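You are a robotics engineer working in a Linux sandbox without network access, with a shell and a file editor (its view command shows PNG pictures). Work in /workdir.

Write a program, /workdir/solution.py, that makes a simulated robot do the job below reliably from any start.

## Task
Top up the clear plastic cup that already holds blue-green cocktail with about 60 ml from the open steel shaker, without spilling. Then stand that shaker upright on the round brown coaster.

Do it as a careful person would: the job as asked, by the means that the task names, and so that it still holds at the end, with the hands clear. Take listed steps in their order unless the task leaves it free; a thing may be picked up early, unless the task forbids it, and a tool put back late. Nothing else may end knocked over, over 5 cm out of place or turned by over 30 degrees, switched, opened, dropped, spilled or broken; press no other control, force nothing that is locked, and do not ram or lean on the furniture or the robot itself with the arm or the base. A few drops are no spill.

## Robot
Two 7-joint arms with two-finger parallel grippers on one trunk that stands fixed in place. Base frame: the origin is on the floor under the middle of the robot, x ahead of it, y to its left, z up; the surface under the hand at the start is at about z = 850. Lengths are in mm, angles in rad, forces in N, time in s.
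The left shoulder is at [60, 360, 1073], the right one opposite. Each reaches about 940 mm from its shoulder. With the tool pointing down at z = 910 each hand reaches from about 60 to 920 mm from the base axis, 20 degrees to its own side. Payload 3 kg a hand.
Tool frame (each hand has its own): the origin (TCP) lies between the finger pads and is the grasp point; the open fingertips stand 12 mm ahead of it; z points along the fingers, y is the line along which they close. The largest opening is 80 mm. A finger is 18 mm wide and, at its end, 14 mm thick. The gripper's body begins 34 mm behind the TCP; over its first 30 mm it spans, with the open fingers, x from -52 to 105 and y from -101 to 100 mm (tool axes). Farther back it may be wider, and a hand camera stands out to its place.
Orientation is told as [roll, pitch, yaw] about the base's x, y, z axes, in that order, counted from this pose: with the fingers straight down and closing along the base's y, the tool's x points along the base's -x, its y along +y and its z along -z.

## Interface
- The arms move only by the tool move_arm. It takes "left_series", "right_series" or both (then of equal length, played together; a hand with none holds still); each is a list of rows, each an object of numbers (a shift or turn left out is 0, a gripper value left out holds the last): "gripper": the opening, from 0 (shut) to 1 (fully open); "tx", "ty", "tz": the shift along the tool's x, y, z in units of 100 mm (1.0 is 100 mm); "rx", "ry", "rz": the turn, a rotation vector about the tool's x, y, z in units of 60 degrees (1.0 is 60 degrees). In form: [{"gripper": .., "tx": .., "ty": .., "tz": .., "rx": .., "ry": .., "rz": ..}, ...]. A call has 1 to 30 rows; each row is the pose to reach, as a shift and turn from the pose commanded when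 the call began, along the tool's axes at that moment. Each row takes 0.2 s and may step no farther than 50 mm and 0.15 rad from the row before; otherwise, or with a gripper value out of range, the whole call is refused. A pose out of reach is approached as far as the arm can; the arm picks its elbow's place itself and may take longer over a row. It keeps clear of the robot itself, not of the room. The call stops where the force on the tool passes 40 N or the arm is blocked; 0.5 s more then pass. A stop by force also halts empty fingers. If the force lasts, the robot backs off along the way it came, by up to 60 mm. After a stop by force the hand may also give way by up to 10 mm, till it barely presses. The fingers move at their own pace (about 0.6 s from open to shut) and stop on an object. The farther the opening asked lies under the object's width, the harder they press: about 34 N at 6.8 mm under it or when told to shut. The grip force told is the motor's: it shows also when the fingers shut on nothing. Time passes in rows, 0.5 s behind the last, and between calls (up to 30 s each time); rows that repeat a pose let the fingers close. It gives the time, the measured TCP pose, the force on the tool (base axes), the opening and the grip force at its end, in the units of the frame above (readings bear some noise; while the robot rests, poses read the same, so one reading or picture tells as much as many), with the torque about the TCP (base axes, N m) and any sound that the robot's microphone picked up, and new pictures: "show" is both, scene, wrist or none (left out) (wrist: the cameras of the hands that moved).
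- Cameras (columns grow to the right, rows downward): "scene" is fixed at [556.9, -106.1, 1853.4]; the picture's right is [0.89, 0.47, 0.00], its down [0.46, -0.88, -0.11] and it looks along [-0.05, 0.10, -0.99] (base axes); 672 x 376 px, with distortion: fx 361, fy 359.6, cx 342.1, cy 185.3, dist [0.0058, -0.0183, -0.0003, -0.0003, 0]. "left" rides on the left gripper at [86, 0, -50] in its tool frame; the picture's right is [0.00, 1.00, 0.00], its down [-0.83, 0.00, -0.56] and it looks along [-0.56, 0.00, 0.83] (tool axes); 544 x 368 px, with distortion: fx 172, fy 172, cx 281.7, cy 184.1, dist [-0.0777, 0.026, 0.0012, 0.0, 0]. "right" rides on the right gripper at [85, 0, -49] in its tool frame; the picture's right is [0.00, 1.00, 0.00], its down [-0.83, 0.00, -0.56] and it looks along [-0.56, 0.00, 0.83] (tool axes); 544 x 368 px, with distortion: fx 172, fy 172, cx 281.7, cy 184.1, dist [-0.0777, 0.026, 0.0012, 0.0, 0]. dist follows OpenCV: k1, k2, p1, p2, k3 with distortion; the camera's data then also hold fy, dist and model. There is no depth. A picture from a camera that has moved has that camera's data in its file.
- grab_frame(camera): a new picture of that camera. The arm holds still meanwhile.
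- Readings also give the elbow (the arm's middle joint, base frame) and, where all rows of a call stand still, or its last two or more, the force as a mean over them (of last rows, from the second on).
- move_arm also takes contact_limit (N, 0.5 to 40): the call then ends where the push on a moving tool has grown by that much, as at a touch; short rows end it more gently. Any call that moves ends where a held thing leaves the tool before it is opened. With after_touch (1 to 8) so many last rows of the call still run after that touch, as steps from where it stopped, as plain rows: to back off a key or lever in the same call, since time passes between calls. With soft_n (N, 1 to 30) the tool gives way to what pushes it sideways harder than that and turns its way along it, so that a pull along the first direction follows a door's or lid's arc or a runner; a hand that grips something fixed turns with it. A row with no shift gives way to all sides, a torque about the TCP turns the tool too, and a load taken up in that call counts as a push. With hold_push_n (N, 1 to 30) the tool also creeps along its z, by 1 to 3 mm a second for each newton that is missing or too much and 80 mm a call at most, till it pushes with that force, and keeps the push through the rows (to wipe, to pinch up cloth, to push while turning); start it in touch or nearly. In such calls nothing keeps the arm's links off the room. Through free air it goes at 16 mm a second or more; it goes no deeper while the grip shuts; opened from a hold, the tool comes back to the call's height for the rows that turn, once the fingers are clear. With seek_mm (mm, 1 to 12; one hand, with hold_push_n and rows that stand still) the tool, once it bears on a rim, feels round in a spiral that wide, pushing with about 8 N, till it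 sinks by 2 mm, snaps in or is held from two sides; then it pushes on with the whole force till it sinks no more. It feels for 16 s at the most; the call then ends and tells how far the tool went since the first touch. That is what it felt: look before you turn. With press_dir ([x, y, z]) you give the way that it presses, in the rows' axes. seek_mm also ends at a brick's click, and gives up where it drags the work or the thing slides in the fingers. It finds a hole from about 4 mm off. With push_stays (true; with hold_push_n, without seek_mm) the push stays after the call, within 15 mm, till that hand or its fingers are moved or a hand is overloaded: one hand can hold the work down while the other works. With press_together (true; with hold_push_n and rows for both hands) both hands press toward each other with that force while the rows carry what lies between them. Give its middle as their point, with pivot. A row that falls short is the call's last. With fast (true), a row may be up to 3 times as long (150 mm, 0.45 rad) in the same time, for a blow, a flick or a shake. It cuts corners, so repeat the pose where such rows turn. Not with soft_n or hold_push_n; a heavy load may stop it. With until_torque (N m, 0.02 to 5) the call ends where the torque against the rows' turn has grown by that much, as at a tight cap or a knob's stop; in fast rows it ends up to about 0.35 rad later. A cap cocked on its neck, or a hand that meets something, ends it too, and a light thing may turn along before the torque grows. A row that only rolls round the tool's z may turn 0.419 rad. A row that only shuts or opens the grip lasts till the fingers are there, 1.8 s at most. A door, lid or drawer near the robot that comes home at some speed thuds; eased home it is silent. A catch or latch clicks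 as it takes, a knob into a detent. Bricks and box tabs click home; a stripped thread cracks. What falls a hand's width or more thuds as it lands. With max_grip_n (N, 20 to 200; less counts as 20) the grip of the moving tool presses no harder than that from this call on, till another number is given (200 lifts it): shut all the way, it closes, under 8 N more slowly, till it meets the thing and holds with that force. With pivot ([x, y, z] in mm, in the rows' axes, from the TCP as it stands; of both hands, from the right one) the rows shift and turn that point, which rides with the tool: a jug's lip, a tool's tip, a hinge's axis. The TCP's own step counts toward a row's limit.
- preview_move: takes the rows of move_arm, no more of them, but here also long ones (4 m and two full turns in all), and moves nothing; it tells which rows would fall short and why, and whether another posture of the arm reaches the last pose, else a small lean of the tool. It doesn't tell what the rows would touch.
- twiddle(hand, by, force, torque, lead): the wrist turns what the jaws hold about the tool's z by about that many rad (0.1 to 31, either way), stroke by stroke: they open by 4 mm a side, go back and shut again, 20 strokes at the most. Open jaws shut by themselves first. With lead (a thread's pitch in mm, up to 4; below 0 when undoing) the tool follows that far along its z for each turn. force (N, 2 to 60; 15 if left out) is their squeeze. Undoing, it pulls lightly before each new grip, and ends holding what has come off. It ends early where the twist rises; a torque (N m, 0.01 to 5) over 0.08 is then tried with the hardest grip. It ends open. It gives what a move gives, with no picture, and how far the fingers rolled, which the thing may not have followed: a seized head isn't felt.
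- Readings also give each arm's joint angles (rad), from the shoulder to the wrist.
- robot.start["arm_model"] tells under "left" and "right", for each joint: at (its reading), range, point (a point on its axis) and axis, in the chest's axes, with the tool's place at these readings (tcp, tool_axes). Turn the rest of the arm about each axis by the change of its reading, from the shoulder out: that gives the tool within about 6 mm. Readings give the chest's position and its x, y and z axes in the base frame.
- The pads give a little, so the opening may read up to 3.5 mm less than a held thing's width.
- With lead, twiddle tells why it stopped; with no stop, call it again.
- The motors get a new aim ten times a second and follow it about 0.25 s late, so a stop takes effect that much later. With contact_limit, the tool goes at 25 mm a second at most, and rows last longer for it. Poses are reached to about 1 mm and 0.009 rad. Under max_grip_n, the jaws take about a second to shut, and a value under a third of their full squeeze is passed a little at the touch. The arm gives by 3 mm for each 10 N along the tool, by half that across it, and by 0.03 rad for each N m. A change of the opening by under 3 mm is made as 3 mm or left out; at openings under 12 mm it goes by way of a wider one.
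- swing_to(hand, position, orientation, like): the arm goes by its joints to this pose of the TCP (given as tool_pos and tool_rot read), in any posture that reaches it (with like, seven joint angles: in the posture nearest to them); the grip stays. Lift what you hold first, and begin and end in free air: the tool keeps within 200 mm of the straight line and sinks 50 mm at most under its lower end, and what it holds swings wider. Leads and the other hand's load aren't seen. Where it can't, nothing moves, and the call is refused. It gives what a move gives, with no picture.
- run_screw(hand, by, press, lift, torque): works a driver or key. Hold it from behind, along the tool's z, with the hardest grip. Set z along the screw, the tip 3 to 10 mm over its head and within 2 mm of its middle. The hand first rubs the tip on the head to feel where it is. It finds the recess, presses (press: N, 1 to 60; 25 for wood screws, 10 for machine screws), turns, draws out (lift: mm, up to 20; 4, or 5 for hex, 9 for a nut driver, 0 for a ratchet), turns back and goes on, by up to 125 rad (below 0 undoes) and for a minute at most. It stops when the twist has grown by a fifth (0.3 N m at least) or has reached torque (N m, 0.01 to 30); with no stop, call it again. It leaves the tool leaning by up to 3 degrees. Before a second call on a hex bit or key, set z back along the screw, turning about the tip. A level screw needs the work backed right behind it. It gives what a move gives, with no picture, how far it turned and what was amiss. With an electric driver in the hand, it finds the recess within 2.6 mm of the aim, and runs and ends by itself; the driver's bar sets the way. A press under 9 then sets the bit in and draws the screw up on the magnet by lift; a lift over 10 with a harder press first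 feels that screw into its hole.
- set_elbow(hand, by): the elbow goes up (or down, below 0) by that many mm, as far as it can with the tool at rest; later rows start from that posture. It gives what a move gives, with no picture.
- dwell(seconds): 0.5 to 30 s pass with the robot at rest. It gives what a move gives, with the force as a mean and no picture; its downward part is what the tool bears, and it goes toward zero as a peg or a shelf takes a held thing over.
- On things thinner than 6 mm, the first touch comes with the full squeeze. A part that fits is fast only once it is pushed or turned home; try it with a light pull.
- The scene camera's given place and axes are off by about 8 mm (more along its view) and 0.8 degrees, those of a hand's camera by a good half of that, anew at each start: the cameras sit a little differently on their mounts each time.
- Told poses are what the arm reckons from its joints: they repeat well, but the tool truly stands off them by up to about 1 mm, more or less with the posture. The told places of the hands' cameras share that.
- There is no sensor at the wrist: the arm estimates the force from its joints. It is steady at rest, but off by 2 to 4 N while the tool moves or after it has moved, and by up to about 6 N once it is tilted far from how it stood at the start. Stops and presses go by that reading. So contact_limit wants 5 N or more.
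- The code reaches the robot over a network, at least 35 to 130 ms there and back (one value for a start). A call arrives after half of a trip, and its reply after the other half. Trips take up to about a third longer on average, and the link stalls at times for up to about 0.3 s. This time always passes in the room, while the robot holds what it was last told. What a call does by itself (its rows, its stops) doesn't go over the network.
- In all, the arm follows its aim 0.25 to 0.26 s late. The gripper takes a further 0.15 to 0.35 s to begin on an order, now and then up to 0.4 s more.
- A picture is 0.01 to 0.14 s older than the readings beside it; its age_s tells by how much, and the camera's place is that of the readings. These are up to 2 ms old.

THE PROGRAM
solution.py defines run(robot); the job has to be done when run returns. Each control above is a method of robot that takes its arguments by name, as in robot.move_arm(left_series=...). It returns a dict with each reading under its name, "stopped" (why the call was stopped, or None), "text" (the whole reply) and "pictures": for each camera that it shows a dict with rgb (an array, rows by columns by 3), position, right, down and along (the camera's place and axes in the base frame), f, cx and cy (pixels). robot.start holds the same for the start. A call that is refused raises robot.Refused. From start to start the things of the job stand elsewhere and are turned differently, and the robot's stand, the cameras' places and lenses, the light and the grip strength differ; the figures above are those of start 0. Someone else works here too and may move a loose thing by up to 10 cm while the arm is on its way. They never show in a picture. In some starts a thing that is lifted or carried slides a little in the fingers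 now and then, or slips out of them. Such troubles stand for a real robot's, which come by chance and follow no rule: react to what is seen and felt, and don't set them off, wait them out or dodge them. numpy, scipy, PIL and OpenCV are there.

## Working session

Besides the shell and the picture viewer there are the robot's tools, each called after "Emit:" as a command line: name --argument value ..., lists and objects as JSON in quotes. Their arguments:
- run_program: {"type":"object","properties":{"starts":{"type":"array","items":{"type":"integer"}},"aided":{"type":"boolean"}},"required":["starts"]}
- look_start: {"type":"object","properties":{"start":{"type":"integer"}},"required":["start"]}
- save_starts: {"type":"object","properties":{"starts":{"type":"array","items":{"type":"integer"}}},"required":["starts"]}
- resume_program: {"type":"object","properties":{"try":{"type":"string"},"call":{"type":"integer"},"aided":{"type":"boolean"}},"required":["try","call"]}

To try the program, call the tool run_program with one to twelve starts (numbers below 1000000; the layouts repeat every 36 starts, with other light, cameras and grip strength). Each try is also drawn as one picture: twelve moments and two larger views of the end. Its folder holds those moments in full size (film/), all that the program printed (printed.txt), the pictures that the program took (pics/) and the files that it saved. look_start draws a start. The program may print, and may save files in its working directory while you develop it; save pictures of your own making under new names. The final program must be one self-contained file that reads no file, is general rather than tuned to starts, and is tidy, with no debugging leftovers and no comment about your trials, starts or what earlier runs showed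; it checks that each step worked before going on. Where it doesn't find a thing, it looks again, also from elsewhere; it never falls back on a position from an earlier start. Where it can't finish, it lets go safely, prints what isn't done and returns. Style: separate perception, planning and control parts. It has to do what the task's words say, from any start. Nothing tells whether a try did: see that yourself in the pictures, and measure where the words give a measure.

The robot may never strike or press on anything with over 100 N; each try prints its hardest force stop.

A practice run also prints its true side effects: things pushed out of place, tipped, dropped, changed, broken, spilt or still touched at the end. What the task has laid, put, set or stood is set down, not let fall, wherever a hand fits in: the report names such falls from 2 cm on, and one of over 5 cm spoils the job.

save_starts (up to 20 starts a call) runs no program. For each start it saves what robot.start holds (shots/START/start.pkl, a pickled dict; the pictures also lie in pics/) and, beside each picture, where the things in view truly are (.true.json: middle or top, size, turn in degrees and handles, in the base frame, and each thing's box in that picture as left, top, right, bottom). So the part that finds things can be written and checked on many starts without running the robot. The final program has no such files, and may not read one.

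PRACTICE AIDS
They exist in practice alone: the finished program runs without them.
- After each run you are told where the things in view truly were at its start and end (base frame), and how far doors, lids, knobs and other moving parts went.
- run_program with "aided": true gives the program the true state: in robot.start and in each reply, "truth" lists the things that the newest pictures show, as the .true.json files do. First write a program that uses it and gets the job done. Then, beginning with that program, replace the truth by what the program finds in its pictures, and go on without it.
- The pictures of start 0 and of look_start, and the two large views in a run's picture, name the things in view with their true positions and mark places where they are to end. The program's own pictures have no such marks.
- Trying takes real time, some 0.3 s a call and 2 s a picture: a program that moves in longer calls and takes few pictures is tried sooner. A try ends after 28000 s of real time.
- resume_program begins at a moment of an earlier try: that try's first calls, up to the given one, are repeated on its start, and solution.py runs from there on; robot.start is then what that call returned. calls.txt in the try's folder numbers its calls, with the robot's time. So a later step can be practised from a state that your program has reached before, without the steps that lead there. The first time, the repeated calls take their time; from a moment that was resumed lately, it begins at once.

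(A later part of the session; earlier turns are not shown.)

Emit:
run_program --starts '[144,145,146,147,148,149,150,151,152,153,154,155]' --aided false

```text
start 144: the program ran to its end; ended at 122 s after 86 calls; force stops 0; side effects: none; picture: runs/023_start144/film.png
truly, at the start (base frame, mm): shaker tin middle [583.0, -94.0, 920.0], turned 129.0 degrees; cup of cocktail middle [656.0, -252.0, 882.0], turned -90.0 degrees; coaster middle [548.0, 167.0, 853.0], turned 141.0 degrees; fifth lane button middle [408.0, -310.0, 853.0], slid to -0.0 (shut 0.0, open 3.0); fifth lane carriage middle [634.0, -258.0, 843.0], slid to 600.0 (shut 0.0, open 674.0); third lane button middle [388.0, 292.0, 853.0], slid to -0.0 (shut 0.0, open 3.0); fourth lane button middle [384.0, -6.0, 853.0], slid to -0.0 (shut 0.0, open 3.0)
truly, at the end (base frame, mm): shaker tin middle [551.0, 167.0, 926.0], turned 139.0 degrees; cup of cocktail middle [656.0, -252.0, 882.0], turned -90.0 degrees; coaster middle [548.0, 165.0, 853.0], turned 141.0 degrees; second lane button middle [424.0, 574.0, 853.0], slid to -0.0 (shut 0.0, open 3.0); sixth lane button middle [442.0, -605.0, 853.0], slid to -0.0 (shut 0.0, open 3.0); fifth lane button middle [408.0, -310.0, 853.0], slid to -0.0 (shut 0.0, open 3.0); third lane button middle [388.0, 292.0, 853.0], slid to -0.0 (shut 0.0, open 3.0)
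truly, parts that move: fifth lane button slides from 0 (shut) to 3 (open) mm: -0 at the start, -0 to -0 on the way, -0 at the end; fifth lane carriage slides from 0 (shut) to 674 (open) mm: 600 at the start, 600 to 600 on the way, 600 at the end; third lane button slides from 0 (shut) to 3 (open) mm: -0 at the start, -0 to -0 on the way, -0 at the end; fourth lane button slides from 0 (shut) to 3 (open) mm: -0 at the start, -0 to -0 on the way, -0 at the end; sixth lane button slides from 0 (shut) to 3 (open) mm: -0 at the start, -0 to -0 on the way, -0 at the end; second lane button slides from 0 (shut) to 3 (open) mm: -0 at the start, -0 to -0 on the way, -0 at the end
Poured about 62 ml.

start 145: the program ran to its end; ended at 127 s after 90 calls; force stops 0; side effects: none; picture: runs/023_start145/film.png
truly, at the start (base frame, mm): shaker tin middle [749.0, -72.0, 920.0], turned -48.0 degrees; cup of cocktail middle [656.0, -252.0, 882.0], turned -90.0 degrees; coaster middle [702.0, 175.0, 853.0], turned 90.0 degrees; fourth lane button middle [384.0, -6.0, 853.0], slid to -0.0 (shut 0.0, open 3.0); third lane button middle [388.0, 292.0, 853.0], slid to -0.0 (shut 0.0, open 3.0); fifth lane carriage middle [634.0, -258.0, 843.0], slid to 600.0 (shut 0.0, open 674.0); fifth lane button middle [408.0, -310.0, 853.0], slid to -0.0 (shut 0.0, open 3.0)
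truly, at the end (base frame, mm): shaker tin middle [701.0, 177.0, 926.0], turned -53.0 degrees; cup of cocktail middle [656.0, -252.0, 882.0], turned -90.0 degrees; coaster middle [702.0, 174.0, 853.0], turned 90.0 degrees; sixth lane button middle [442.0, -605.0, 853.0], slid to -0.0 (shut 0.0, open 3.0); fifth lane button middle [408.0, -310.0, 853.0], slid to -0.0 (shut 0.0, open 3.0); third lane button middle [388.0, 292.0, 853.0], slid to -0.0 (shut 0.0, open 3.0)
truly, parts that move: fourth lane button slides from 0 (shut) to 3 (open) mm: -0 at the start, -0 to -0 on the way, -0 at the end; third lane button slides from 0 (shut) to 3 (open) mm: -0 at the start, -0 to -0 on the way, -0 at the end; fifth lane carriage slides from 0 (shut) to 674 (open) mm: 600 at the start, 600 to 600 on the way, 600 at the end; fifth lane button slides from 0 (shut) to 3 (open) mm: -0 at the start, -0 to -0 on the way, -0 at the end; sixth lane button slides from 0 (shut) to 3 (open) mm: -0 at the start, -0 to -0 on the way, -0 at the end; second lane button slides from 0 (shut) to 3 (open) mm: -0 at the start, -0 to -0 on the way, -0 at the end
Setback: the shaker slid down in the fingers (left hand).
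Poured about 61 ml.

start 146: the program ran to its end; ended at 122 s after 86 calls; force stops 0; side effects: none; picture: runs/023_start146/film.png
truly, at the start (base frame, mm): shaker tin middle [728.0, -203.0, 920.0], turned 172.0 degrees; cup of cocktail middle [706.0, -302.0, 882.0], turned -90.0 degrees; coaster middle [771.0, 119.0, 853.0], turned -14.0 degrees; fifth lane button middle [458.0, -360.0, 853.0], slid to -0.0 (shut 0.0, open 3.0); third lane button middle [438.0, 242.0, 853.0], slid to -0.0 (shut 0.0, open 3.0); fifth lane carriage middle [684.0, -308.0, 843.0], slid to 600.0 (shut 0.0, open 674.0)
truly, at the end (base frame, mm): shaker tin middle [772.0, 120.0, 926.0], turned 174.0 degrees; cup of cocktail middle [706.0, -302.0, 882.0], turned -90.0 degrees; coaster middle [771.0, 119.0, 853.0], turned -14.0 degrees; second lane button middle [474.0, 524.0, 853.0], slid to -0.0 (shut 0.0, open 3.0); fifth lane button middle [458.0, -360.0, 853.0], slid to -0.0 (shut 0.0, open 3.0); sixth lane button middle [492.0, -655.0, 853.0], slid to -0.0 (shut 0.0, open 3.0); third lane button middle [438.0, 242.0, 853.0], slid to -0.0 (shut 0.0, open 3.0)
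truly, parts that move: fifth lane button slides from 0 (shut) to 3 (open) mm: -0 at the start, -0 to -0 on the way, -0 at the end; third lane button slides from 0 (shut) to 3 (open) mm: -0 at the start, -0 to -0 on the way, -0 at the end; fifth lane carriage slides from 0 (shut) to 674 (open) mm: 600 at the start, 600 to 600 on the way, 600 at the end; sixth lane button slides from 0 (shut) to 3 (open) mm: -0 at the start, -0 to -0 on the way, -0 at the end; second lane button slides from 0 (shut) to 3 (open) mm: -0 at the start, -0 to -0 on the way, -0 at the end; fourth lane button slides from 0 (shut) to 3 (open) mm: -0 at the start, -0 to -0 on the way, -0 at the end
Poured about 61 ml.

start 147: the program ran to its end; ended at 116 s after 90 calls; force stops 0; side effects: none; picture: runs/023_start147/film.png
truly, at the start (base frame, mm): shaker tin middle [613.0, -149.0, 920.0], turned 25.0 degrees; cup of cocktail middle [706.0, -302.0, 882.0], turned -90.0 degrees; coaster middle [716.0, 70.0, 853.0], turned -178.0 degrees; fifth lane button middle [458.0, -360.0, 853.0], slid to -0.0 (shut 0.0, open 3.0); fourth lane button middle [434.0, -56.0, 853.0], slid to -0.0 (shut 0.0, open 3.0); third lane button middle [438.0, 242.0, 853.0], slid to -0.0 (shut 0.0, open 3.0); fifth lane carriage middle [684.0, -308.0, 843.0], slid to 600.0 (shut 0.0, open 674.0)
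truly, at the end (base frame, mm): shaker tin middle [715.0, 70.0, 926.0], turned 43.0 degrees; cup of cocktail middle [706.0, -302.0, 882.0], turned -90.0 degrees; coaster middle [716.0, 70.0, 853.0], turned -178.0 degrees; second lane button middle [474.0, 524.0, 853.0], slid to -0.0 (shut 0.0, open 3.0); fifth lane button middle [458.0, -360.0, 853.0], slid to -0.0 (shut 0.0, open 3.0); sixth lane button middle [492.0, -655.0, 853.0], slid to -0.0 (shut 0.0, open 3.0); third lane button middle [438.0, 242.0, 853.0], slid to -0.0 (shut 0.0, open 3.0)
truly, parts that move: fifth lane button slides from 0 (shut) to 3 (open) mm: -0 at the start, -0 to -0 on the way, -0 at the end; fourth lane button slides from 0 (shut) to 3 (open) mm: -0 at the start, -0 to -0 on the way, -0 at the end; third lane button slides from 0 (shut) to 3 (open) mm: -0 at the start, -0 to -0 on the way, -0 at the end; fifth lane carriage slides from 0 (shut) to 674 (open) mm: 600 at the start, 600 to 600 on the way, 600 at the end; sixth lane button slides from 0 (shut) to 3 (open) mm: -0 at the start, -0 to -0 on the way, -0 at the end; second lane button slides from 0 (shut) to 3 (open) mm: -0 at the start, -0 to -0 on the way, -0 at the end
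Poured about 64 ml.

start 148: the program ran to its end; ended at 112 s after 88 calls; force stops 0; side effects: none; picture: runs/023_start148/film.png
truly, at the start (base frame, mm): shaker tin middle [772.0, -86.0, 920.0], turned 32.0 degrees; cup of cocktail middle [756.0, -252.0, 882.0], turned -90.0 degrees; coaster middle [666.0, 157.0, 853.0], turned -103.0 degrees; fifth lane button middle [508.0, -310.0, 853.0], slid to -0.0 (shut 0.0, open 3.0); third lane button middle [488.0, 292.0, 853.0], slid to -0.0 (shut 0.0, open 3.0); fourth lane button middle [484.0, -6.0, 853.0], slid to -0.0 (shut 0.0, open 3.0); fifth lane carriage middle [734.0, -258.0, 843.0], slid to 600.0 (shut 0.0, open 674.0)
truly, at the end (base frame, mm): shaker tin middle [669.0, 158.0, 926.0], turned 35.0 degrees; cup of cocktail middle [756.0, -252.0, 882.0], turned -90.0 degrees; coaster middle [667.0, 154.0, 853.0], turned -103.0 degrees; second lane button middle [524.0, 574.0, 853.0], slid to -0.0 (shut 0.0, open 3.0); fifth lane button middle [508.0, -310.0, 853.0], slid to -0.0 (shut 0.0, open 3.0); sixth lane button middle [542.0, -605.0, 853.0], slid to -0.0 (shut 0.0, open 3.0); third lane button middle [488.0, 292.0, 853.0], slid to -0.0 (shut 0.0, open 3.0)
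truly, parts that move: fifth lane button slides from 0 (shut) to 3 (open) mm: -0 at the start, -0 to -0 on the way, -0 at the end; third lane button slides from 0 (shut) to 3 (open) mm: -0 at the start, -0 to -0 on the way, -0 at the end; fourth lane button slides from 0 (shut) to 3 (open) mm: -0 at the start, -0 to -0 on the way, -0 at the end; fifth lane carriage slides from 0 (shut) to 674 (open) mm: 600 at the start, 600 to 600 on the way, 600 at the end; sixth lane button slides from 0 (shut) to 3 (open) mm: -0 at the start, -0 to -0 on the way, -0 at the end; second lane button slides from 0 (shut) to 3 (open) mm: -0 at the start, -0 to -0 on the way, -0 at the end
Poured about 62 ml.

start 149: the program ran to its end; ended at 113 s after 86 calls; force stops 0; side effects: none; picture: runs/023_start149/film.png
truly, at the start (base frame, mm): shaker tin middle [603.0, -132.0, 920.0], turned 83.0 degrees; cup of cocktail middle [706.0, -252.0, 882.0], turned -90.0 degrees; coaster middle [736.0, -80.0, 853.0], turned -56.0 degrees; fourth lane button middle [434.0, -6.0, 853.0], slid to -0.0 (shut 0.0, open 3.0); fifth lane button middle [458.0, -310.0, 853.0], slid to -0.0 (shut 0.0, open 3.0); third lane button middle [438.0, 292.0, 853.0], slid to -0.0 (shut 0.0, open 3.0); fifth lane carriage middle [684.0, -258.0, 843.0], slid to 600.0 (shut 0.0, open 674.0)
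truly, at the end (base frame, mm): shaker tin middle [736.0, -81.0, 926.0], turned 90.0 degrees; cup of cocktail middle [706.0, -252.0, 882.0], turned -90.0 degrees; coaster middle [736.0, -80.0, 853.0], turned -56.0 degrees; second lane button middle [474.0, 574.0, 853.0], slid to -0.0 (shut 0.0, open 3.0); sixth lane button middle [492.0, -605.0, 853.0], slid to -0.0 (shut 0.0, open 3.0); fifth lane button middle [458.0, -310.0, 853.0], slid to -0.0 (shut 0.0, open 3.0); third lane button middle [438.0, 292.0, 853.0], slid to -0.0 (shut 0.0, open 3.0)
truly, parts that move: fourth lane button slides from 0 (shut) to 3 (open) mm: -0 at the start, -0 to -0 on the way, -0 at the end; fifth lane button slides from 0 (shut) to 3 (open) mm: -0 at the start, -0 to -0 on the way, -0 at the end; third lane button slides from 0 (shut) to 3 (open) mm: -0 at the start, -0 to -0 on the way, -0 at the end; fifth lane carriage slides from 0 (shut) to 674 (open) mm: 600 at the start, 600 to 600 on the way, 600 at the end; sixth lane button slides from 0 (shut) to 3 (open) mm: -0 at the start, -0 to -0 on the way, -0 at the end; second lane button slides from 0 (shut) to 3 (open) mm: -0 at the start, -0 to -0 on the way, -0 at the end
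Poured about 61 ml.

start 150: the program ran to its end; ended at 108 s after 88 calls; force stops 0; side effects: none; picture: runs/023_start150/film.png
truly, at the start (base frame, mm): shaker tin middle [896.0, -289.0, 920.0], turned 66.0 degrees; cup of cocktail middle [756.0, -202.0, 882.0], turned -90.0 degrees; coaster middle [669.0, 160.0, 853.0], turned 10.0 degrees; fifth lane button middle [508.0, -260.0, 853.0], slid to -0.0 (shut 0.0, open 3.0); fourth lane button middle [484.0, 44.0, 853.0], slid to -0.0 (shut 0.0, open 3.0); third lane button middle [488.0, 342.0, 853.0], slid to -0.0 (shut 0.0, open 3.0)
truly, at the end (base frame, mm): shaker tin middle [669.0, 156.0, 926.0], turned 71.0 degrees; cup of cocktail middle [756.0, -202.0, 882.0], turned -90.0 degrees; coaster middle [669.0, 161.0, 853.0], turned 10.0 degrees; third lane button middle [488.0, 342.0, 853.0], slid to -0.0 (shut 0.0, open 3.0); sixth lane button middle [542.0, -555.0, 853.0], slid to -0.0 (shut 0.0, open 3.0); second lane button middle [524.0, 624.0, 853.0], slid to -0.0 (shut 0.0, open 3.0); fifth lane button middle [508.0, -260.0, 853.0], slid to -0.0 (shut 0.0, open 3.0)
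truly, parts that move: fifth lane button slides from 0 (shut) to 3 (open) mm: -0 at the start, -0 to -0 on the way, -0 at the end; fourth lane button slides from 0 (shut) to 3 (open) mm: -0 at the start, -0 to -0 on the way, -0 at the end; third lane button slides from 0 (shut) to 3 (open) mm: -0 at the start, -0 to -0 on the way, -0 at the end; sixth lane button slides from 0 (shut) to 3 (open) mm: -0 at the start, -0 to -0 on the way, -0 at the end; second lane button slides from 0 (shut) to 3 (open) mm: -0 at the start, -0 to -0 on the way, -0 at the end; fifth lane carriage slides from 0 (shut) to 674 (open) mm: 600 at the start, 600 to 600 on the way, 600 at the end; sixth lane carriage slides from 0 (shut) to 684 (open) mm: 0 at the start, 0 to 0 on the way, 0 at the end
Poured about 61 ml.

start 151: the program ran to its end; ended at 120 s after 92 calls; force stops 0; side effects: none; picture: runs/023_start151/film.png
truly, at the start (base frame, mm): shaker tin middle [663.0, -87.0, 920.0], turned -62.0 degrees; cup of cocktail middle [706.0, -202.0, 882.0], turned -90.0 degrees; coaster middle [613.0, 462.0, 853.0], turned 135.0 degrees; third lane button middle [438.0, 342.0, 853.0], slid to -0.0 (shut 0.0, open 3.0); fifth lane carriage middle [684.0, -208.0, 843.0], slid to 600.0 (shut 0.0, open 674.0); fifth lane button middle [458.0, -260.0, 853.0], slid to -0.0 (shut 0.0, open 3.0); fourth lane button middle [434.0, 44.0, 853.0], slid to -0.0 (shut 0.0, open 3.0)
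truly, at the end (base frame, mm): shaker tin middle [613.0, 465.0, 926.0], turned -65.0 degrees; cup of cocktail middle [706.0, -202.0, 882.0], turned -90.0 degrees; coaster middle [613.0, 461.0, 853.0], turned 135.0 degrees; sixth lane button middle [492.0, -555.0, 853.0], slid to -0.0 (shut 0.0, open 3.0); third lane button middle [438.0, 342.0, 853.0], slid to -0.0 (shut 0.0, open 3.0); second lane button middle [474.0, 624.0, 853.0], slid to -0.0 (shut 0.0, open 3.0); fifth lane button middle [458.0, -260.0, 853.0], slid to -0.0 (shut 0.0, open 3.0)
truly, parts that move: third lane button slides from 0 (shut) to 3 (open) mm: -0 at the start, -0 to -0 on the way, -0 at the end; fifth lane carriage slides from 0 (shut) to 674 (open) mm: 600 at the start, 600 to 600 on the way, 600 at the end; fifth lane button slides from 0 (shut) to 3 (open) mm: -0 at the start, -0 to -0 on the way, -0 at the end; fourth lane button slides from 0 (shut) to 3 (open) mm: -0 at the start, -0 to -0 on the way, -0 at the end; sixth lane button slides from 0 (shut) to 3 (open) mm: -0 at the start, -0 to -0 on the way, -0 at the end; second lane button slides from 0 (shut) to 3 (open) mm: -0 at the start, -0 to -0 on the way, -0 at the end
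Poured about 61 ml.

start 152: the program ran to its end; ended at 115 s after 92 calls; force stops 0; side effects: none; picture: runs/023_start152/film.png
truly, at the start (base frame, mm): shaker tin middle [820.0, -106.0, 920.0], turned -118.0 degrees; cup of cocktail middle [756.0, -252.0, 882.0], turned -90.0 degrees; coaster middle [598.0, 399.0, 853.0], turned -92.0 degrees; third lane button middle [488.0, 292.0, 853.0], slid to -0.0 (shut 0.0, open 3.0); fifth lane carriage middle [734.0, -258.0, 843.0], slid to 600.0 (shut 0.0, open 674.0); fifth lane button middle [508.0, -310.0, 853.0], slid to -0.0 (shut 0.0, open 3.0); fourth lane button middle [484.0, -6.0, 853.0], slid to -0.0 (shut 0.0, open 3.0)
truly, at the end (base frame, mm): shaker tin middle [600.0, 396.0, 926.0], turned -142.0 degrees; cup of cocktail middle [756.0, -252.0, 882.0], turned -90.0 degrees; coaster middle [598.0, 399.0, 853.0], turned -92.0 degrees; second lane button middle [524.0, 574.0, 853.0], slid to -0.0 (shut 0.0, open 3.0); fifth lane button middle [508.0, -310.0, 853.0], slid to -0.0 (shut 0.0, open 3.0); sixth lane button middle [542.0, -605.0, 853.0], slid to -0.0 (shut 0.0, open 3.0); third lane button middle [488.0, 292.0, 853.0], slid to -0.0 (shut 0.0, open 3.0)
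truly, parts that move: third lane button slides from 0 (shut) to 3 (open) mm: -0 at the start, -0 to -0 on the way, -0 at the end; fifth lane carriage slides from 0 (shut) to 674 (open) mm: 600 at the start, 600 to 600 on the way, 600 at the end; fifth lane button slides from 0 (shut) to 3 (open) mm: -0 at the start, -0 to -0 on the way, -0 at the end; fourth lane button slides from 0 (shut) to 3 (open) mm: -0 at the start, -0 to -0 on the way, -0 at the end; sixth lane button slides from 0 (shut) to 3 (open) mm: -0 at the start, -0 to -0 on the way, -0 at the end; second lane button slides from 0 (shut) to 3 (open) mm: -0 at the start, -0 to -0 on the way, -0 at the end; first lane button slides from 0 (shut) to 3 (open) mm: -0 at the start, -0 to -0 on the way, -0 at the end
Poured about 61 ml.

start 153: the program ran to its end; ended at 123 s after 88 calls; force stops 0; side effects: none; picture: runs/023_start153/film.png
truly, at the start (base frame, mm): shaker tin middle [860.0, -18.0, 920.0], turned -19.0 degrees; cup of cocktail middle [706.0, -202.0, 882.0], turned -90.0 degrees; coaster middle [716.0, 247.0, 853.0], turned 120.0 degrees; fifth lane carriage middle [684.0, -208.0, 843.0], slid to 600.0 (shut 0.0, open 674.0); fifth lane button middle [458.0, -260.0, 853.0], slid to -0.0 (shut 0.0, open 3.0); third lane button middle [438.0, 342.0, 853.0], slid to -0.0 (shut 0.0, open 3.0); fourth lane button middle [434.0, 44.0, 853.0], slid to -0.0 (shut 0.0, open 3.0)
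truly, at the end (base frame, mm): shaker tin middle [719.0, 248.0, 926.0], turned -24.0 degrees; cup of cocktail middle [706.0, -202.0, 882.0], turned -90.0 degrees; coaster middle [715.0, 247.0, 853.0], turned 121.0 degrees; sixth lane button middle [492.0, -555.0, 853.0], slid to -0.0 (shut 0.0, open 3.0); third lane button middle [438.0, 342.0, 853.0], slid to -0.0 (shut 0.0, open 3.0); second lane button middle [474.0, 624.0, 853.0], slid to -0.0 (shut 0.0, open 3.0); fifth lane button middle [458.0, -260.0, 853.0], slid to -0.0 (shut 0.0, open 3.0)
truly, parts that move: fifth lane carriage slides from 0 (shut) to 674 (open) mm: 600 at the start, 600 to 600 on the way, 600 at the end; fifth lane button slides from 0 (shut) to 3 (open) mm: -0 at the start, -0 to -0 on the way, -0 at the end; third lane button slides from 0 (shut) to 3 (open) mm: -0 at the start, -0 to -0 on the way, -0 at the end; fourth lane button slides from 0 (shut) to 3 (open) mm: -0 at the start, -0 to -0 on the way, -0 at the end; sixth lane button slides from 0 (shut) to 3 (open) mm: -0 at the start, -0 to -0 on the way, -0 at the end; second lane button slides from 0 (shut) to 3 (open) mm: -0 at the start, -0 to -0 on the way, -0 at the end; fourth lane carriage slides from 0 (shut) to 685 (open) mm: 0 at the start, 0 to 0 on the way, 0 at the end
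Poured about 61 ml.

start 154: the program ran to its end; ended at 114 s after 86 calls; force stops 0; side effects: none; picture: runs/023_start154/film.png
truly, at the start (base frame, mm): shaker tin middle [581.0, -209.0, 920.0], turned 112.0 degrees; cup of cocktail middle [756.0, -252.0, 882.0], turned -90.0 degrees; coaster middle [730.0, 201.0, 853.0], turned 26.0 degrees; fifth lane button middle [508.0, -310.0, 853.0], slid to -0.0 (shut 0.0, open 3.0); third lane button middle [488.0, 292.0, 853.0], slid to -0.0 (shut 0.0, open 3.0); fourth lane button middle [484.0, -6.0, 853.0], slid to -0.0 (shut 0.0, open 3.0); fifth lane carriage middle [734.0, -258.0, 843.0], slid to 600.0 (shut 0.0, open 674.0)
truly, at the end (base frame, mm): shaker tin middle [731.0, 200.0, 926.0], turned 126.0 degrees; cup of cocktail middle [756.0, -252.0, 882.0], turned -90.0 degrees; coaster middle [729.0, 202.0, 853.0], turned 26.0 degrees; second lane button middle [524.0, 574.0, 853.0], slid to -0.0 (shut 0.0, open 3.0); fifth lane button middle [508.0, -310.0, 853.0], slid to -0.0 (shut 0.0, open 3.0); sixth lane button middle [542.0, -605.0, 853.0], slid to -0.0 (shut 0.0, open 3.0); third lane button middle [488.0, 292.0, 853.0], slid to -0.0 (shut 0.0, open 3.0)
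truly, parts that move: fifth lane button slides from 0 (shut) to 3 (open) mm: -0 at the start, -0 to -0 on the way, -0 at the end; third lane button slides from 0 (shut) to 3 (open) mm: -0 at the start, -0 to -0 on the way, -0 at the end; fourth lane button slides from 0 (shut) to 3 (open) mm: -0 at the start, -0 to -0 on the way, -0 at the end; fifth lane carriage slides from 0 (shut) to 674 (open) mm: 600 at the start, 600 to 600 on the way, 600 at the end; sixth lane button slides from 0 (shut) to 3 (open) mm: -0 at the start, -0 to -0 on the way, -0 at the end; second lane button slides from 0 (shut) to 3 (open) mm: -0 at the start, -0 to -0 on the way, -0 at the end
Poured about 63 ml.

start 155: the program ran to its end; ended at 161 s after 107 calls; force stops 0; side effects: none; picture: runs/023_start155/film.png
truly, at the start (base frame, mm): shaker tin middle [882.0, -96.0, 920.0], turned 69.0 degrees; cup of cocktail middle [706.0, -302.0, 882.0], turned -90.0 degrees; coaster middle [849.0, 145.0, 853.0], turned 144.0 degrees; fifth lane carriage middle [684.0, -308.0, 843.0], slid to 600.0 (shut 0.0, open 674.0); third lane button middle [438.0, 242.0, 853.0], slid to -0.0 (shut 0.0, open 3.0); fifth lane button middle [458.0, -360.0, 853.0], slid to -0.0 (shut 0.0, open 3.0); fourth lane button middle [434.0, -56.0, 853.0], slid to -0.0 (shut 0.0, open 3.0)
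truly, at the end (base frame, mm): shaker tin middle [852.0, 146.0, 926.0], turned 55.0 degrees; cup of cocktail middle [706.0, -302.0, 882.0], turned -90.0 degrees; coaster middle [850.0, 145.0, 853.0], turned 144.0 degrees; second lane button middle [474.0, 524.0, 853.0], slid to -0.0 (shut 0.0, open 3.0); fifth lane button middle [458.0, -360.0, 853.0], slid to -0.0 (shut 0.0, open 3.0); sixth lane button middle [492.0, -655.0, 853.0], slid to -0.0 (shut 0.0, open 3.0); third lane button middle [438.0, 242.0, 853.0], slid to -0.0 (shut 0.0, open 3.0)
truly, parts that move: fifth lane carriage slides from 0 (shut) to 674 (open) mm: 600 at the start, 600 to 600 on the way, 600 at the end; third lane button slides from 0 (shut) to 3 (open) mm: -0 at the start, -0 to -0 on the way, -0 at the end; fifth lane button slides from 0 (shut) to 3 (open) mm: -0 at the start, -0 to -0 on the way, -0 at the end; fourth lane button slides from 0 (shut) to 3 (open) mm: -0 at the start, -0 to -0 on the way, -0 at the end; sixth lane button slides from 0 (shut) to 3 (open) mm: -0 at the start, -0 to -0 on the way, -0 at the end; second lane button slides from 0 (shut) to 3 (open) mm: -0 at the start, -0 to -0 on the way, -0 at the end; fourth lane carriage slides from 0 (shut) to 685 (open) mm: 0 at the start, 0 to 0 on the way, 0 at the end
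Setback: the shaker slid down in the fingers (right hand).
Poured about 60 ml.
```

Emit:
run_program --starts '[156,157,158,159,160,161,162,163,164,165,166,167]' --aided false

```text
start 156: the program ran to its end; ended at 118 s after 90 calls; force stops 0; side effects: none; picture: runs/024_start156/film.png
truly, at the start (base frame, mm): shaker tin middle [596.0, -134.0, 920.0], turned 149.0 degrees; cup of cocktail middle [656.0, -252.0, 882.0], turned -90.0 degrees; coaster middle [431.0, 164.0, 853.0], turned 86.0 degrees; third lane button middle [388.0, 292.0, 853.0], slid to -0.0 (shut 0.0, open 3.0); fifth lane button middle [408.0, -310.0, 853.0], slid to -0.0 (shut 0.0, open 3.0); fourth lane button middle [384.0, -6.0, 853.0], slid to -0.0 (shut 0.0, open 3.0); fifth lane carriage middle [634.0, -258.0, 843.0], slid to 600.0 (shut 0.0, open 674.0)
truly, at the end (base frame, mm): shaker tin middle [431.0, 163.0, 926.0], turned 141.0 degrees; cup of cocktail middle [656.0, -252.0, 882.0], turned -90.0 degrees; coaster middle [431.0, 164.0, 853.0], turned 86.0 degrees; second lane button middle [424.0, 574.0, 853.0], slid to -0.0 (shut 0.0, open 3.0); sixth lane button middle [442.0, -605.0, 853.0], slid to -0.0 (shut 0.0, open 3.0); fifth lane button middle [408.0, -310.0, 853.0], slid to -0.0 (shut 0.0, open 3.0); third lane button middle [388.0, 292.0, 853.0], slid to -0.0 (shut 0.0, open 3.0)
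truly, parts that move: third lane button slides from 0 (shut) to 3 (open) mm: -0 at the start, -0 to -0 on the way, -0 at the end; fifth lane button slides from 0 (shut) to 3 (open) mm: -0 at the start, -0 to -0 on the way, -0 at the end; fourth lane button slides from 0 (shut) to 3 (open) mm: -0 at the start, -0 to -0 on the way, -0 at the end; fifth lane carriage slides from 0 (shut) to 674 (open) mm: 600 at the start, 600 to 600 on the way, 600 at the end; sixth lane button slides from 0 (shut) to 3 (open) mm: -0 at the start, -0 to -0 on the way, -0 at the end; second lane button slides from 0 (shut) to 3 (open) mm: -0 at the start, -0 to -0 on the way, -0 at the end
Poured about 59 ml.

start 157: the program ran to its end; ended at 119 s after 92 calls; force stops 0; side effects: none; picture: runs/024_start157/film.png
truly, at the start (base frame, mm): shaker tin middle [555.0, -147.0, 920.0], turned -117.0 degrees; cup of cocktail middle [706.0, -302.0, 882.0], turned -90.0 degrees; coaster middle [884.0, 161.0, 853.0], turned 83.0 degrees; fifth lane button middle [458.0, -360.0, 853.0], slid to -0.0 (shut 0.0, open 3.0); third lane button middle [438.0, 242.0, 853.0], slid to -0.0 (shut 0.0, open 3.0); fifth lane carriage middle [684.0, -308.0, 843.0], slid to 600.0 (shut 0.0, open 674.0)
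truly, at the end (base frame, mm): shaker tin middle [886.0, 162.0, 926.0], turned -106.0 degrees; cup of cocktail middle [706.0, -302.0, 882.0], turned -90.0 degrees; coaster middle [884.0, 161.0, 853.0], turned 83.0 degrees; second lane button middle [474.0, 524.0, 853.0], slid to -0.0 (shut 0.0, open 3.0); fifth lane button middle [458.0, -360.0, 853.0], slid to -0.0 (shut 0.0, open 3.0); sixth lane button middle [492.0, -655.0, 853.0], slid to -0.0 (shut 0.0, open 3.0); third lane button middle [438.0, 242.0, 853.0], slid to -0.0 (shut 0.0, open 3.0)
truly, parts that move: fifth lane button slides from 0 (shut) to 3 (open) mm: -0 at the start, -0 to -0 on the way, -0 at the end; third lane button slides from 0 (shut) to 3 (open) mm: -0 at the start, -0 to -0 on the way, -0 at the end; fifth lane carriage slides from 0 (shut) to 674 (open) mm: 600 at the start, 600 to 600 on the way, 600 at the end; sixth lane button slides from 0 (shut) to 3 (open) mm: -0 at the start, -0 to -0 on the way, -0 at the end; second lane button slides from 0 (shut) to 3 (open) mm: -0 at the start, -0 to -0 on the way, -0 at the end; fourth lane button slides from 0 (shut) to 3 (open) mm: -0 at the start, -0 to -0 on the way, -0 at the end; fourth lane carriage slides from 0 (shut) to 685 (open) mm: 0 at the start, 0 to 0 on the way, 0 at the end; third lane carriage slides from 0 (shut) to 671 (open) mm: 0 at the start, 0 to 0 on the way, 0 at the end
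Poured about 62 ml.

start 158: the program ran to its end; ended at 123 s after 88 calls; force stops 0; side effects: none; picture: runs/024_start158/film.png
truly, at the start (base frame, mm): shaker tin middle [452.0, -148.0, 920.0], turned -155.0 degrees; cup of cocktail middle [706.0, -252.0, 882.0], turned -90.0 degrees; coaster middle [738.0, 174.0, 853.0], turned 168.0 degrees; fifth lane button middle [458.0, -310.0, 853.0], slid to -0.0 (shut 0.0, open 3.0); third lane button middle [438.0, 292.0, 853.0], slid to -0.0 (shut 0.0, open 3.0); fourth lane button middle [434.0, -6.0, 853.0], slid to -0.0 (shut 0.0, open 3.0); fifth lane carriage middle [684.0, -258.0, 843.0], slid to 600.0 (shut 0.0, open 674.0)
truly, at the end (base frame, mm): shaker tin middle [740.0, 173.0, 926.0], turned -149.0 degrees; cup of cocktail middle [706.0, -252.0, 882.0], turned -90.0 degrees; coaster middle [738.0, 174.0, 853.0], turned 168.0 degrees; second lane button middle [474.0, 574.0, 853.0], slid to -0.0 (shut 0.0, open 3.0); sixth lane button middle [492.0, -605.0, 853.0], slid to -0.0 (shut 0.0, open 3.0); fifth lane button middle [458.0, -310.0, 853.0], slid to -0.0 (shut 0.0, open 3.0); third lane button middle [438.0, 292.0, 853.0], slid to -0.0 (shut 0.0, open 3.0)
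truly, parts that move: fifth lane button slides from 0 (shut) to 3 (open) mm: -0 at the start, -0 to -0 on the way, -0 at the end; third lane button slides from 0 (shut) to 3 (open) mm: -0 at the start, -0 to -0 on the way, -0 at the end; fourth lane button slides from 0 (shut) to 3 (open) mm: -0 at the start, -0 to -0 on the way, -0 at the end; fifth lane carriage slides from 0 (shut) to 674 (open) mm: 600 at the start, 600 to 600 on the way, 600 at the end; sixth lane button slides from 0 (shut) to 3 (open) mm: -0 at the start, -0 to -0 on the way, -0 at the end; second lane button slides from 0 (shut) to 3 (open) mm: -0 at the start, -0 to -0 on the way, -0 at the end
Poured about 63 ml.

start 159: the program ran to its end; ended at 114 s after 88 calls; force stops 0; side effects: none; picture: runs/024_start159/film.png
truly, at the start (base frame, mm): shaker tin middle [559.0, -122.0, 920.0], turned -177.0 degrees; cup of cocktail middle [706.0, -252.0, 882.0], turned -90.0 degrees; coaster middle [534.0, 146.0, 853.0], turned -146.0 degrees; third lane button middle [438.0, 292.0, 853.0], slid to -0.0 (shut 0.0, open 3.0); fifth lane button middle [458.0, -310.0, 853.0], slid to -0.0 (shut 0.0, open 3.0); fourth lane button middle [434.0, -6.0, 853.0], slid to -0.0 (shut 0.0, open 3.0)
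truly, at the end (base frame, mm): shaker tin middle [535.0, 147.0, 926.0], turned -178.0 degrees; cup of cocktail middle [706.0, -252.0, 882.0], turned -90.0 degrees; coaster middle [534.0, 146.0, 853.0], turned -146.0 degrees; second lane button middle [474.0, 574.0, 853.0], slid to -0.0 (shut 0.0, open 3.0); sixth lane button middle [492.0, -605.0, 853.0], slid to -0.0 (shut 0.0, open 3.0); fifth lane button middle [458.0, -310.0, 853.0], slid to -0.0 (shut 0.0, open 3.0); third lane button middle [438.0, 292.0, 853.0], slid to -0.0 (shut 0.0, open 3.0)
truly, parts that move: third lane button slides from 0 (shut) to 3 (open) mm: -0 at the start, -0 to -0 on the way, -0 at the end; fifth lane button slides from 0 (shut) to 3 (open) mm: -0 at the start, -0 to -0 on the way, -0 at the end; fourth lane button slides from 0 (shut) to 3 (open) mm: -0 at the start, -0 to -0 on the way, -0 at the end; sixth lane button slides from 0 (shut) to 3 (open) mm: -0 at the start, -0 to -0 on the way, -0 at the end; second lane button slides from 0 (shut) to 3 (open) mm: -0 at the start, -0 to -0 on the way, -0 at the end; fifth lane carriage slides from 0 (shut) to 674 (open) mm: 600 at the start, 600 to 600 on the way, 600 at the end
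Poured about 60 ml.

start 160: the program ran to its end; ended at 117 s after 88 calls; force stops 0; side effects: none; picture: runs/024_start160/film.png
truly, at the start (base frame, mm): shaker tin middle [494.0, -215.0, 920.0], turned -74.0 degrees; cup of cocktail middle [706.0, -252.0, 882.0], turned -90.0 degrees; coaster middle [737.0, 129.0, 853.0], turned -99.0 degrees; fourth lane button middle [434.0, -6.0, 853.0], slid to -0.0 (shut 0.0, open 3.0); fifth lane button middle [458.0, -310.0, 853.0], slid to -0.0 (shut 0.0, open 3.0); third lane button middle [438.0, 292.0, 853.0], slid to -0.0 (shut 0.0, open 3.0); fifth lane carriage middle [684.0, -258.0, 843.0], slid to 600.0 (shut 0.0, open 674.0); sixth lane button middle [492.0, -605.0, 853.0], slid to -0.0 (shut 0.0, open 3.0)
truly, at the end (base frame, mm): shaker tin middle [740.0, 128.0, 926.0], turned -40.0 degrees; cup of cocktail middle [706.0, -252.0, 882.0], turned -90.0 degrees; coaster middle [737.0, 127.0, 853.0], turned -99.0 degrees; second lane button middle [474.0, 574.0, 853.0], slid to -0.0 (shut 0.0, open 3.0); sixth lane button middle [492.0, -605.0, 853.0], slid to -0.0 (shut 0.0, open 3.0); fifth lane button middle [458.0, -310.0, 853.0], slid to -0.0 (shut 0.0, open 3.0); third lane button middle [438.0, 292.0, 853.0], slid to -0.0 (shut 0.0, open 3.0)
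truly, parts that move: fourth lane button slides from 0 (shut) to 3 (open) mm: -0 at the start, -0 to -0 on the way, -0 at the end; fifth lane button slides from 0 (shut) to 3 (open) mm: -0 at the start, -0 to -0 on the way, -0 at the end; third lane button slides from 0 (shut) to 3 (open) mm: -0 at the start, -0 to -0 on the way, -0 at the end; fifth lane carriage slides from 0 (shut) to 674 (open) mm: 600 at the start, 600 to 600 on the way, 600 at the end; sixth lane button slides from 0 (shut) to 3 (open) mm: -0 at the start, -0 to -0 on the way, -0 at the end; second lane button slides from 0 (shut) to 3 (open) mm: -0 at the start, -0 to -0 on the way, -0 at the end
Poured about 62 ml.

start 161: the program ran to its end; ended at 121 s after 90 calls; force stops 0; side effects: none; picture: runs/024_start161/film.png
truly, at the start (base frame, mm): shaker tin middle [645.0, -93.0, 920.0], turned -76.0 degrees; cup of cocktail middle [656.0, -202.0, 882.0], turned -90.0 degrees; coaster middle [935.0, 239.0, 853.0], turned -135.0 degrees; fifth lane carriage middle [634.0, -208.0, 843.0], slid to 600.0 (shut 0.0, open 674.0); fifth lane button middle [408.0, -260.0, 853.0], slid to -0.0 (shut 0.0, open 3.0); third lane button middle [388.0, 342.0, 853.0], slid to -0.0 (shut 0.0, open 3.0)
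truly, at the end (base frame, mm): shaker tin middle [940.0, 243.0, 926.0], turned -45.0 degrees; cup of cocktail middle [656.0, -202.0, 882.0], turned -90.0 degrees; coaster middle [935.0, 239.0, 853.0], turned -135.0 degrees; sixth lane button middle [442.0, -555.0, 853.0], slid to -0.0 (shut 0.0, open 3.0); third lane button middle [388.0, 342.0, 853.0], slid to -0.0 (shut 0.0, open 3.0); second lane button middle [424.0, 624.0, 853.0], slid to -0.0 (shut 0.0, open 3.0); fifth lane button middle [408.0, -260.0, 853.0], slid to -0.0 (shut 0.0, open 3.0)
truly, parts that move: fifth lane carriage slides from 0 (shut) to 674 (open) mm: 600 at the start, 600 to 600 on the way, 600 at the end; fifth lane button slides from 0 (shut) to 3 (open) mm: -0 at the start, -0 to -0 on the way, -0 at the end; third lane button slides from 0 (shut) to 3 (open) mm: -0 at the start, -0 to -0 on the way, -0 at the end; sixth lane button slides from 0 (shut) to 3 (open) mm: -0 at the start, -0 to -0 on the way, -0 at the end; second lane button slides from 0 (shut) to 3 (open) mm: -0 at the start, -0 to -0 on the way, -0 at the end; fourth lane button slides from 0 (shut) to 3 (open) mm: -0 at the start, -0 to -0 on the way, -0 at the end; fourth lane carriage slides from 0 (shut) to 685 (open) mm: 0 at the start, 0 to 0 on the way, 0 at the end; third lane carriage slides from 0 (shut) to 671 (open) mm: 0 at the start, 0 to 0 on the way, 0 at the end
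Poured about 62 ml.

start 162: the program ran to its end; ended at 124 s after 86 calls; force stops 0; side effects: none; picture: runs/024_start162/film.png
truly, at the start (base frame, mm): shaker tin middle [378.0, -34.0, 920.0], turned 27.0 degrees; cup of cocktail middle [656.0, -202.0, 882.0], turned -90.0 degrees; coaster middle [439.0, 463.0, 853.0], turned 101.0 degrees; third lane button middle [388.0, 342.0, 853.0], slid to -0.0 (shut 0.0, open 3.0); fourth lane button middle [384.0, 44.0, 853.0], slid to -0.0 (shut 0.0, open 3.0); fifth lane carriage middle [634.0, -208.0, 843.0], slid to 600.0 (shut 0.0, open 674.0); fifth lane button middle [408.0, -260.0, 853.0], slid to -0.0 (shut 0.0, open 3.0)
truly, at the end (base frame, mm): shaker tin middle [441.0, 462.0, 926.0], turned 43.0 degrees; cup of cocktail middle [656.0, -202.0, 882.0], turned -90.0 degrees; coaster middle [439.0, 463.0, 853.0], turned 101.0 degrees; sixth lane button middle [442.0, -555.0, 853.0], slid to -0.0 (shut 0.0, open 3.0); third lane button middle [388.0, 342.0, 853.0], slid to -0.0 (shut 0.0, open 3.0); fifth lane button middle [408.0, -260.0, 853.0], slid to -0.0 (shut 0.0, open 3.0)
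truly, parts that move: third lane button slides from 0 (shut) to 3 (open) mm: -0 at the start, -0 to -0 on the way, -0 at the end; fourth lane button slides from 0 (shut) to 3 (open) mm: -0 at the start, -0 to -0 on the way, -0 at the end; fifth lane carriage slides from 0 (shut) to 674 (open) mm: 600 at the start, 600 to 600 on the way, 600 at the end; fifth lane button slides from 0 (shut) to 3 (open) mm: -0 at the start, -0 to -0 on the way, -0 at the end; sixth lane button slides from 0 (shut) to 3 (open) mm: -0 at the start, -0 to -0 on the way, -0 at the end; second lane button slides from 0 (shut) to 3 (open) mm: -0 at the start, -0 to -0 on the way, -0 at the end
Poured about 60 ml.

start 163: the program ran to its end; ended at 118 s after 90 calls; force stops 0; side effects: none; picture: runs/024_start163/film.png
truly, at the start (base frame, mm): shaker tin middle [675.0, -146.0, 920.0], turned 135.0 degrees; cup of cocktail middle [706.0, -302.0, 882.0], turned -90.0 degrees; coaster middle [789.0, 102.0, 853.0], turned 4.0 degrees; fifth lane button middle [458.0, -360.0, 853.0], slid to -0.0 (shut 0.0, open 3.0); fifth lane carriage middle [684.0, -308.0, 843.0], slid to 600.0 (shut 0.0, open 674.0); third lane button middle [438.0, 242.0, 853.0], slid to -0.0 (shut 0.0, open 3.0); fourth lane button middle [434.0, -56.0, 853.0], slid to -0.0 (shut 0.0, open 3.0)
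truly, at the end (base frame, mm): shaker tin middle [792.0, 101.0, 926.0], turned 132.0 degrees; cup of cocktail middle [706.0, -302.0, 882.0], turned -90.0 degrees; coaster middle [790.0, 102.0, 853.0], turned 4.0 degrees; second lane button middle [474.0, 524.0, 853.0], slid to -0.0 (shut 0.0, open 3.0); fifth lane button middle [458.0, -360.0, 853.0], slid to -0.0 (shut 0.0, open 3.0); sixth lane button middle [492.0, -655.0, 853.0], slid to -0.0 (shut 0.0, open 3.0); third lane button middle [438.0, 242.0, 853.0], slid to -0.0 (shut 0.0, open 3.0)
truly, parts that move: fifth lane button slides from 0 (shut) to 3 (open) mm: -0 at the start, -0 to -0 on the way, -0 at the end; fifth lane carriage slides from 0 (shut) to 674 (open) mm: 600 at the start, 600 to 600 on the way, 600 at the end; third lane button slides from 0 (shut) to 3 (open) mm: -0 at the start, -0 to -0 on the way, -0 at the end; fourth lane button slides from 0 (shut) to 3 (open) mm: -0 at the start, -0 to -0 on the way, -0 at the end; sixth lane button slides from 0 (shut) to 3 (open) mm: -0 at the start, -0 to -0 on the way, -0 at the end; second lane button slides from 0 (shut) to 3 (open) mm: -0 at the start, -0 to -0 on the way, -0 at the end
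Poured about 62 ml.

start 164: the program ran to its end; ended at 148 s after 91 calls; force stops 0; side effects: none; picture: runs/024_start164/film.png
truly, at the start (base frame, mm): shaker tin middle [809.0, -150.0, 920.0], turned -4.0 degrees; cup of cocktail middle [756.0, -302.0, 882.0], turned -90.0 degrees; coaster middle [796.0, 126.0, 853.0], turned -12.0 degrees; third lane button middle [488.0, 242.0, 853.0], slid to -0.0 (shut 0.0, open 3.0); fifth lane button middle [508.0, -360.0, 853.0], slid to -0.0 (shut 0.0, open 3.0); fourth lane button middle [484.0, -56.0, 853.0], slid to -0.0 (shut 0.0, open 3.0); fifth lane carriage middle [734.0, -308.0, 843.0], slid to 600.0 (shut 0.0, open 674.0)
truly, at the end (base frame, mm): shaker tin middle [798.0, 124.0, 926.0], turned 24.0 degrees; cup of cocktail middle [756.0, -302.0, 882.0], turned -90.0 degrees; coaster middle [796.0, 126.0, 853.0], turned -12.0 degrees; second lane button middle [524.0, 524.0, 853.0], slid to -0.0 (shut 0.0, open 3.0); fifth lane button middle [508.0, -360.0, 853.0], slid to -0.0 (shut 0.0, open 3.0); sixth lane button middle [542.0, -655.0, 853.0], slid to -0.0 (shut 0.0, open 3.0)
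truly, parts that move: third lane button slides from 0 (shut) to 3 (open) mm: -0 at the start, -0 to -0 on the way, -0 at the end; fifth lane button slides from 0 (shut) to 3 (open) mm: -0 at the start, -0 to -0 on the way, -0 at the end; fourth lane button slides from 0 (shut) to 3 (open) mm: -0 at the start, -0 to -0 on the way, -0 at the end; fifth lane carriage slides from 0 (shut) to 674 (open) mm: 600 at the start, 600 to 600 on the way, 600 at the end; sixth lane button slides from 0 (shut) to 3 (open) mm: -0 at the start, -0 to -0 on the way, -0 at the end; second lane button slides from 0 (shut) to 3 (open) mm: -0 at the start, -0 to -0 on the way, -0 at the end
Poured about 61 ml.

start 165: the program ran to its end; ended at 112 s after 88 calls; force stops 0; side effects: none; picture: runs/024_start165/film.png
truly, at the start (base frame, mm): shaker tin middle [668.0, -163.0, 920.0], turned -8.0 degrees; cup of cocktail middle [706.0, -302.0, 882.0], turned -90.0 degrees; coaster middle [591.0, 77.0, 853.0], turned 33.0 degrees; fifth lane button middle [458.0, -360.0, 853.0], slid to -0.0 (shut 0.0, open 3.0); fifth lane carriage middle [684.0, -308.0, 843.0], slid to 600.0 (shut 0.0, open 674.0); fourth lane button middle [434.0, -56.0, 853.0], slid to -0.0 (shut 0.0, open 3.0); third lane button middle [438.0, 242.0, 853.0], slid to -0.0 (shut 0.0, open 3.0)
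truly, at the end (base frame, mm): shaker tin middle [595.0, 77.0, 926.0], turned -6.0 degrees; cup of cocktail middle [706.0, -302.0, 882.0], turned -90.0 degrees; coaster middle [591.0, 77.0, 853.0], turned 33.0 degrees; second lane button middle [474.0, 524.0, 853.0], slid to -0.0 (shut 0.0, open 3.0); fifth lane button middle [458.0, -360.0, 853.0], slid to -0.0 (shut 0.0, open 3.0); sixth lane button middle [492.0, -655.0, 853.0], slid to -0.0 (shut 0.0, open 3.0); third lane button middle [438.0, 242.0, 853.0], slid to -0.0 (shut 0.0, open 3.0)
truly, parts that move: fifth lane button slides from 0 (shut) to 3 (open) mm: -0 at the start, -0 to -0 on the way, -0 at the end; fifth lane carriage slides from 0 (shut) to 674 (open) mm: 600 at the start, 600 to 600 on the way, 600 at the end; fourth lane button slides from 0 (shut) to 3 (open) mm: -0 at the start, -0 to -0 on the way, -0 at the end; third lane button slides from 0 (shut) to 3 (open) mm: -0 at the start, -0 to -0 on the way, -0 at the end; sixth lane button slides from 0 (shut) to 3 (open) mm: -0 at the start, -0 to -0 on the way, -0 at the end; second lane button slides from 0 (shut) to 3 (open) mm: -0 at the start, -0 to -0 on the way, -0 at the end
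Poured about 62 ml.

start 166: the program ran to its end; ended at 118 s after 88 calls; force stops 0; side effects: none; picture: runs/024_start166/film.png
truly, at the start (base frame, mm): shaker tin middle [551.0, -142.0, 920.0], turned 174.0 degrees; cup of cocktail middle [706.0, -302.0, 882.0], turned -90.0 degrees; coaster middle [602.0, 63.0, 853.0], turned 62.0 degrees; third lane button middle [438.0, 242.0, 853.0], slid to -0.0 (shut 0.0, open 3.0); fifth lane button middle [458.0, -360.0, 853.0], slid to -0.0 (shut 0.0, open 3.0); fifth lane carriage middle [684.0, -308.0, 843.0], slid to 600.0 (shut 0.0, open 674.0); fourth lane button middle [434.0, -56.0, 853.0], slid to -0.0 (shut 0.0, open 3.0)
truly, at the end (base frame, mm): shaker tin middle [601.0, 64.0, 926.0], turned -178.0 degrees; cup of cocktail middle [706.0, -302.0, 882.0], turned -90.0 degrees; coaster middle [603.0, 63.0, 853.0], turned 62.0 degrees; second lane button middle [474.0, 524.0, 853.0], slid to -0.0 (shut 0.0, open 3.0); fifth lane button middle [458.0, -360.0, 853.0], slid to -0.0 (shut 0.0, open 3.0); sixth lane button middle [492.0, -655.0, 853.0], slid to -0.0 (shut 0.0, open 3.0); third lane button middle [438.0, 242.0, 853.0], slid to -0.0 (shut 0.0, open 3.0)
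truly, parts that move: third lane button slides from 0 (shut) to 3 (open) mm: -0 at the start, -0 to -0 on the way, -0 at the end; fifth lane button slides from 0 (shut) to 3 (open) mm: -0 at the start, -0 to -0 on the way, -0 at the end; fifth lane carriage slides from 0 (shut) to 674 (open) mm: 600 at the start, 600 to 600 on the way, 600 at the end; fourth lane button slides from 0 (shut) to 3 (open) mm: -0 at the start, -0 to -0 on the way, -0 at the end; sixth lane button slides from 0 (shut) to 3 (open) mm: -0 at the start, -0 to -0 on the way, -0 at the end; second lane button slides from 0 (shut) to 3 (open) mm: -0 at the start, -0 to -0 on the way, -0 at the end
Poured about 65 ml.

start 167: the program ran to its end; ended at 117 s after 92 calls; force stops 0; side effects: none; picture: runs/024_start167/film.png
truly, at the start (base frame, mm): shaker tin middle [805.0, -101.0, 920.0], turned 160.0 degrees; cup of cocktail middle [706.0, -252.0, 882.0], turned -90.0 degrees; coaster middle [948.0, 188.0, 853.0], turned -174.0 degrees; fifth lane button middle [458.0, -310.0, 853.0], slid to -0.0 (shut 0.0, open 3.0); fifth lane carriage middle [684.0, -258.0, 843.0], slid to 600.0 (shut 0.0, open 674.0); fourth lane button middle [434.0, -6.0, 853.0], slid to -0.0 (shut 0.0, open 3.0); third lane button middle [438.0, 292.0, 853.0], slid to -0.0 (shut 0.0, open 3.0)
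truly, at the end (base frame, mm): shaker tin middle [952.0, 192.0, 926.0], turned -170.0 degrees; cup of cocktail middle [706.0, -252.0, 882.0], turned -90.0 degrees; coaster middle [947.0, 188.0, 853.0], turned -174.0 degrees; second lane button middle [474.0, 574.0, 853.0], slid to -0.0 (shut 0.0, open 3.0); sixth lane button middle [492.0, -605.0, 853.0], slid to -0.0 (shut 0.0, open 3.0); fifth lane button middle [458.0, -310.0, 853.0], slid to -0.0 (shut 0.0, open 3.0); third lane button middle [438.0, 292.0, 853.0], slid to -0.0 (shut 0.0, open 3.0)
truly, parts that move: fifth lane button slides from 0 (shut) to 3 (open) mm: -0 at the start, -0 to -0 on the way, -0 at the end; fifth lane carriage slides from 0 (shut) to 674 (open) mm: 600 at the start, 600 to 600 on the way, 600 at the end; fourth lane button slides from 0 (shut) to 3 (open) mm: -0 at the start, -0 to -0 on the way, -0 at the end; third lane button slides from 0 (shut) to 3 (open) mm: -0 at the start, -0 to -0 on the way, -0 at the end; sixth lane button slides from 0 (shut) to 3 (open) mm: -0 at the start, -0 to -0 on the way, -0 at the end; second lane button slides from 0 (shut) to 3 (open) mm: -0 at the start, -0 to -0 on the way, -0 at the end; fourth lane carriage slides from 0 (shut) to 685 (open) mm: 0 at the start, 0 to 0 on the way, 0 at the end; third lane carriage slides from 0 (shut) to 671 (open) mm: 0 at the start, 0 to 0 on the way, 0 at the end
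Poured about 63 ml.
```

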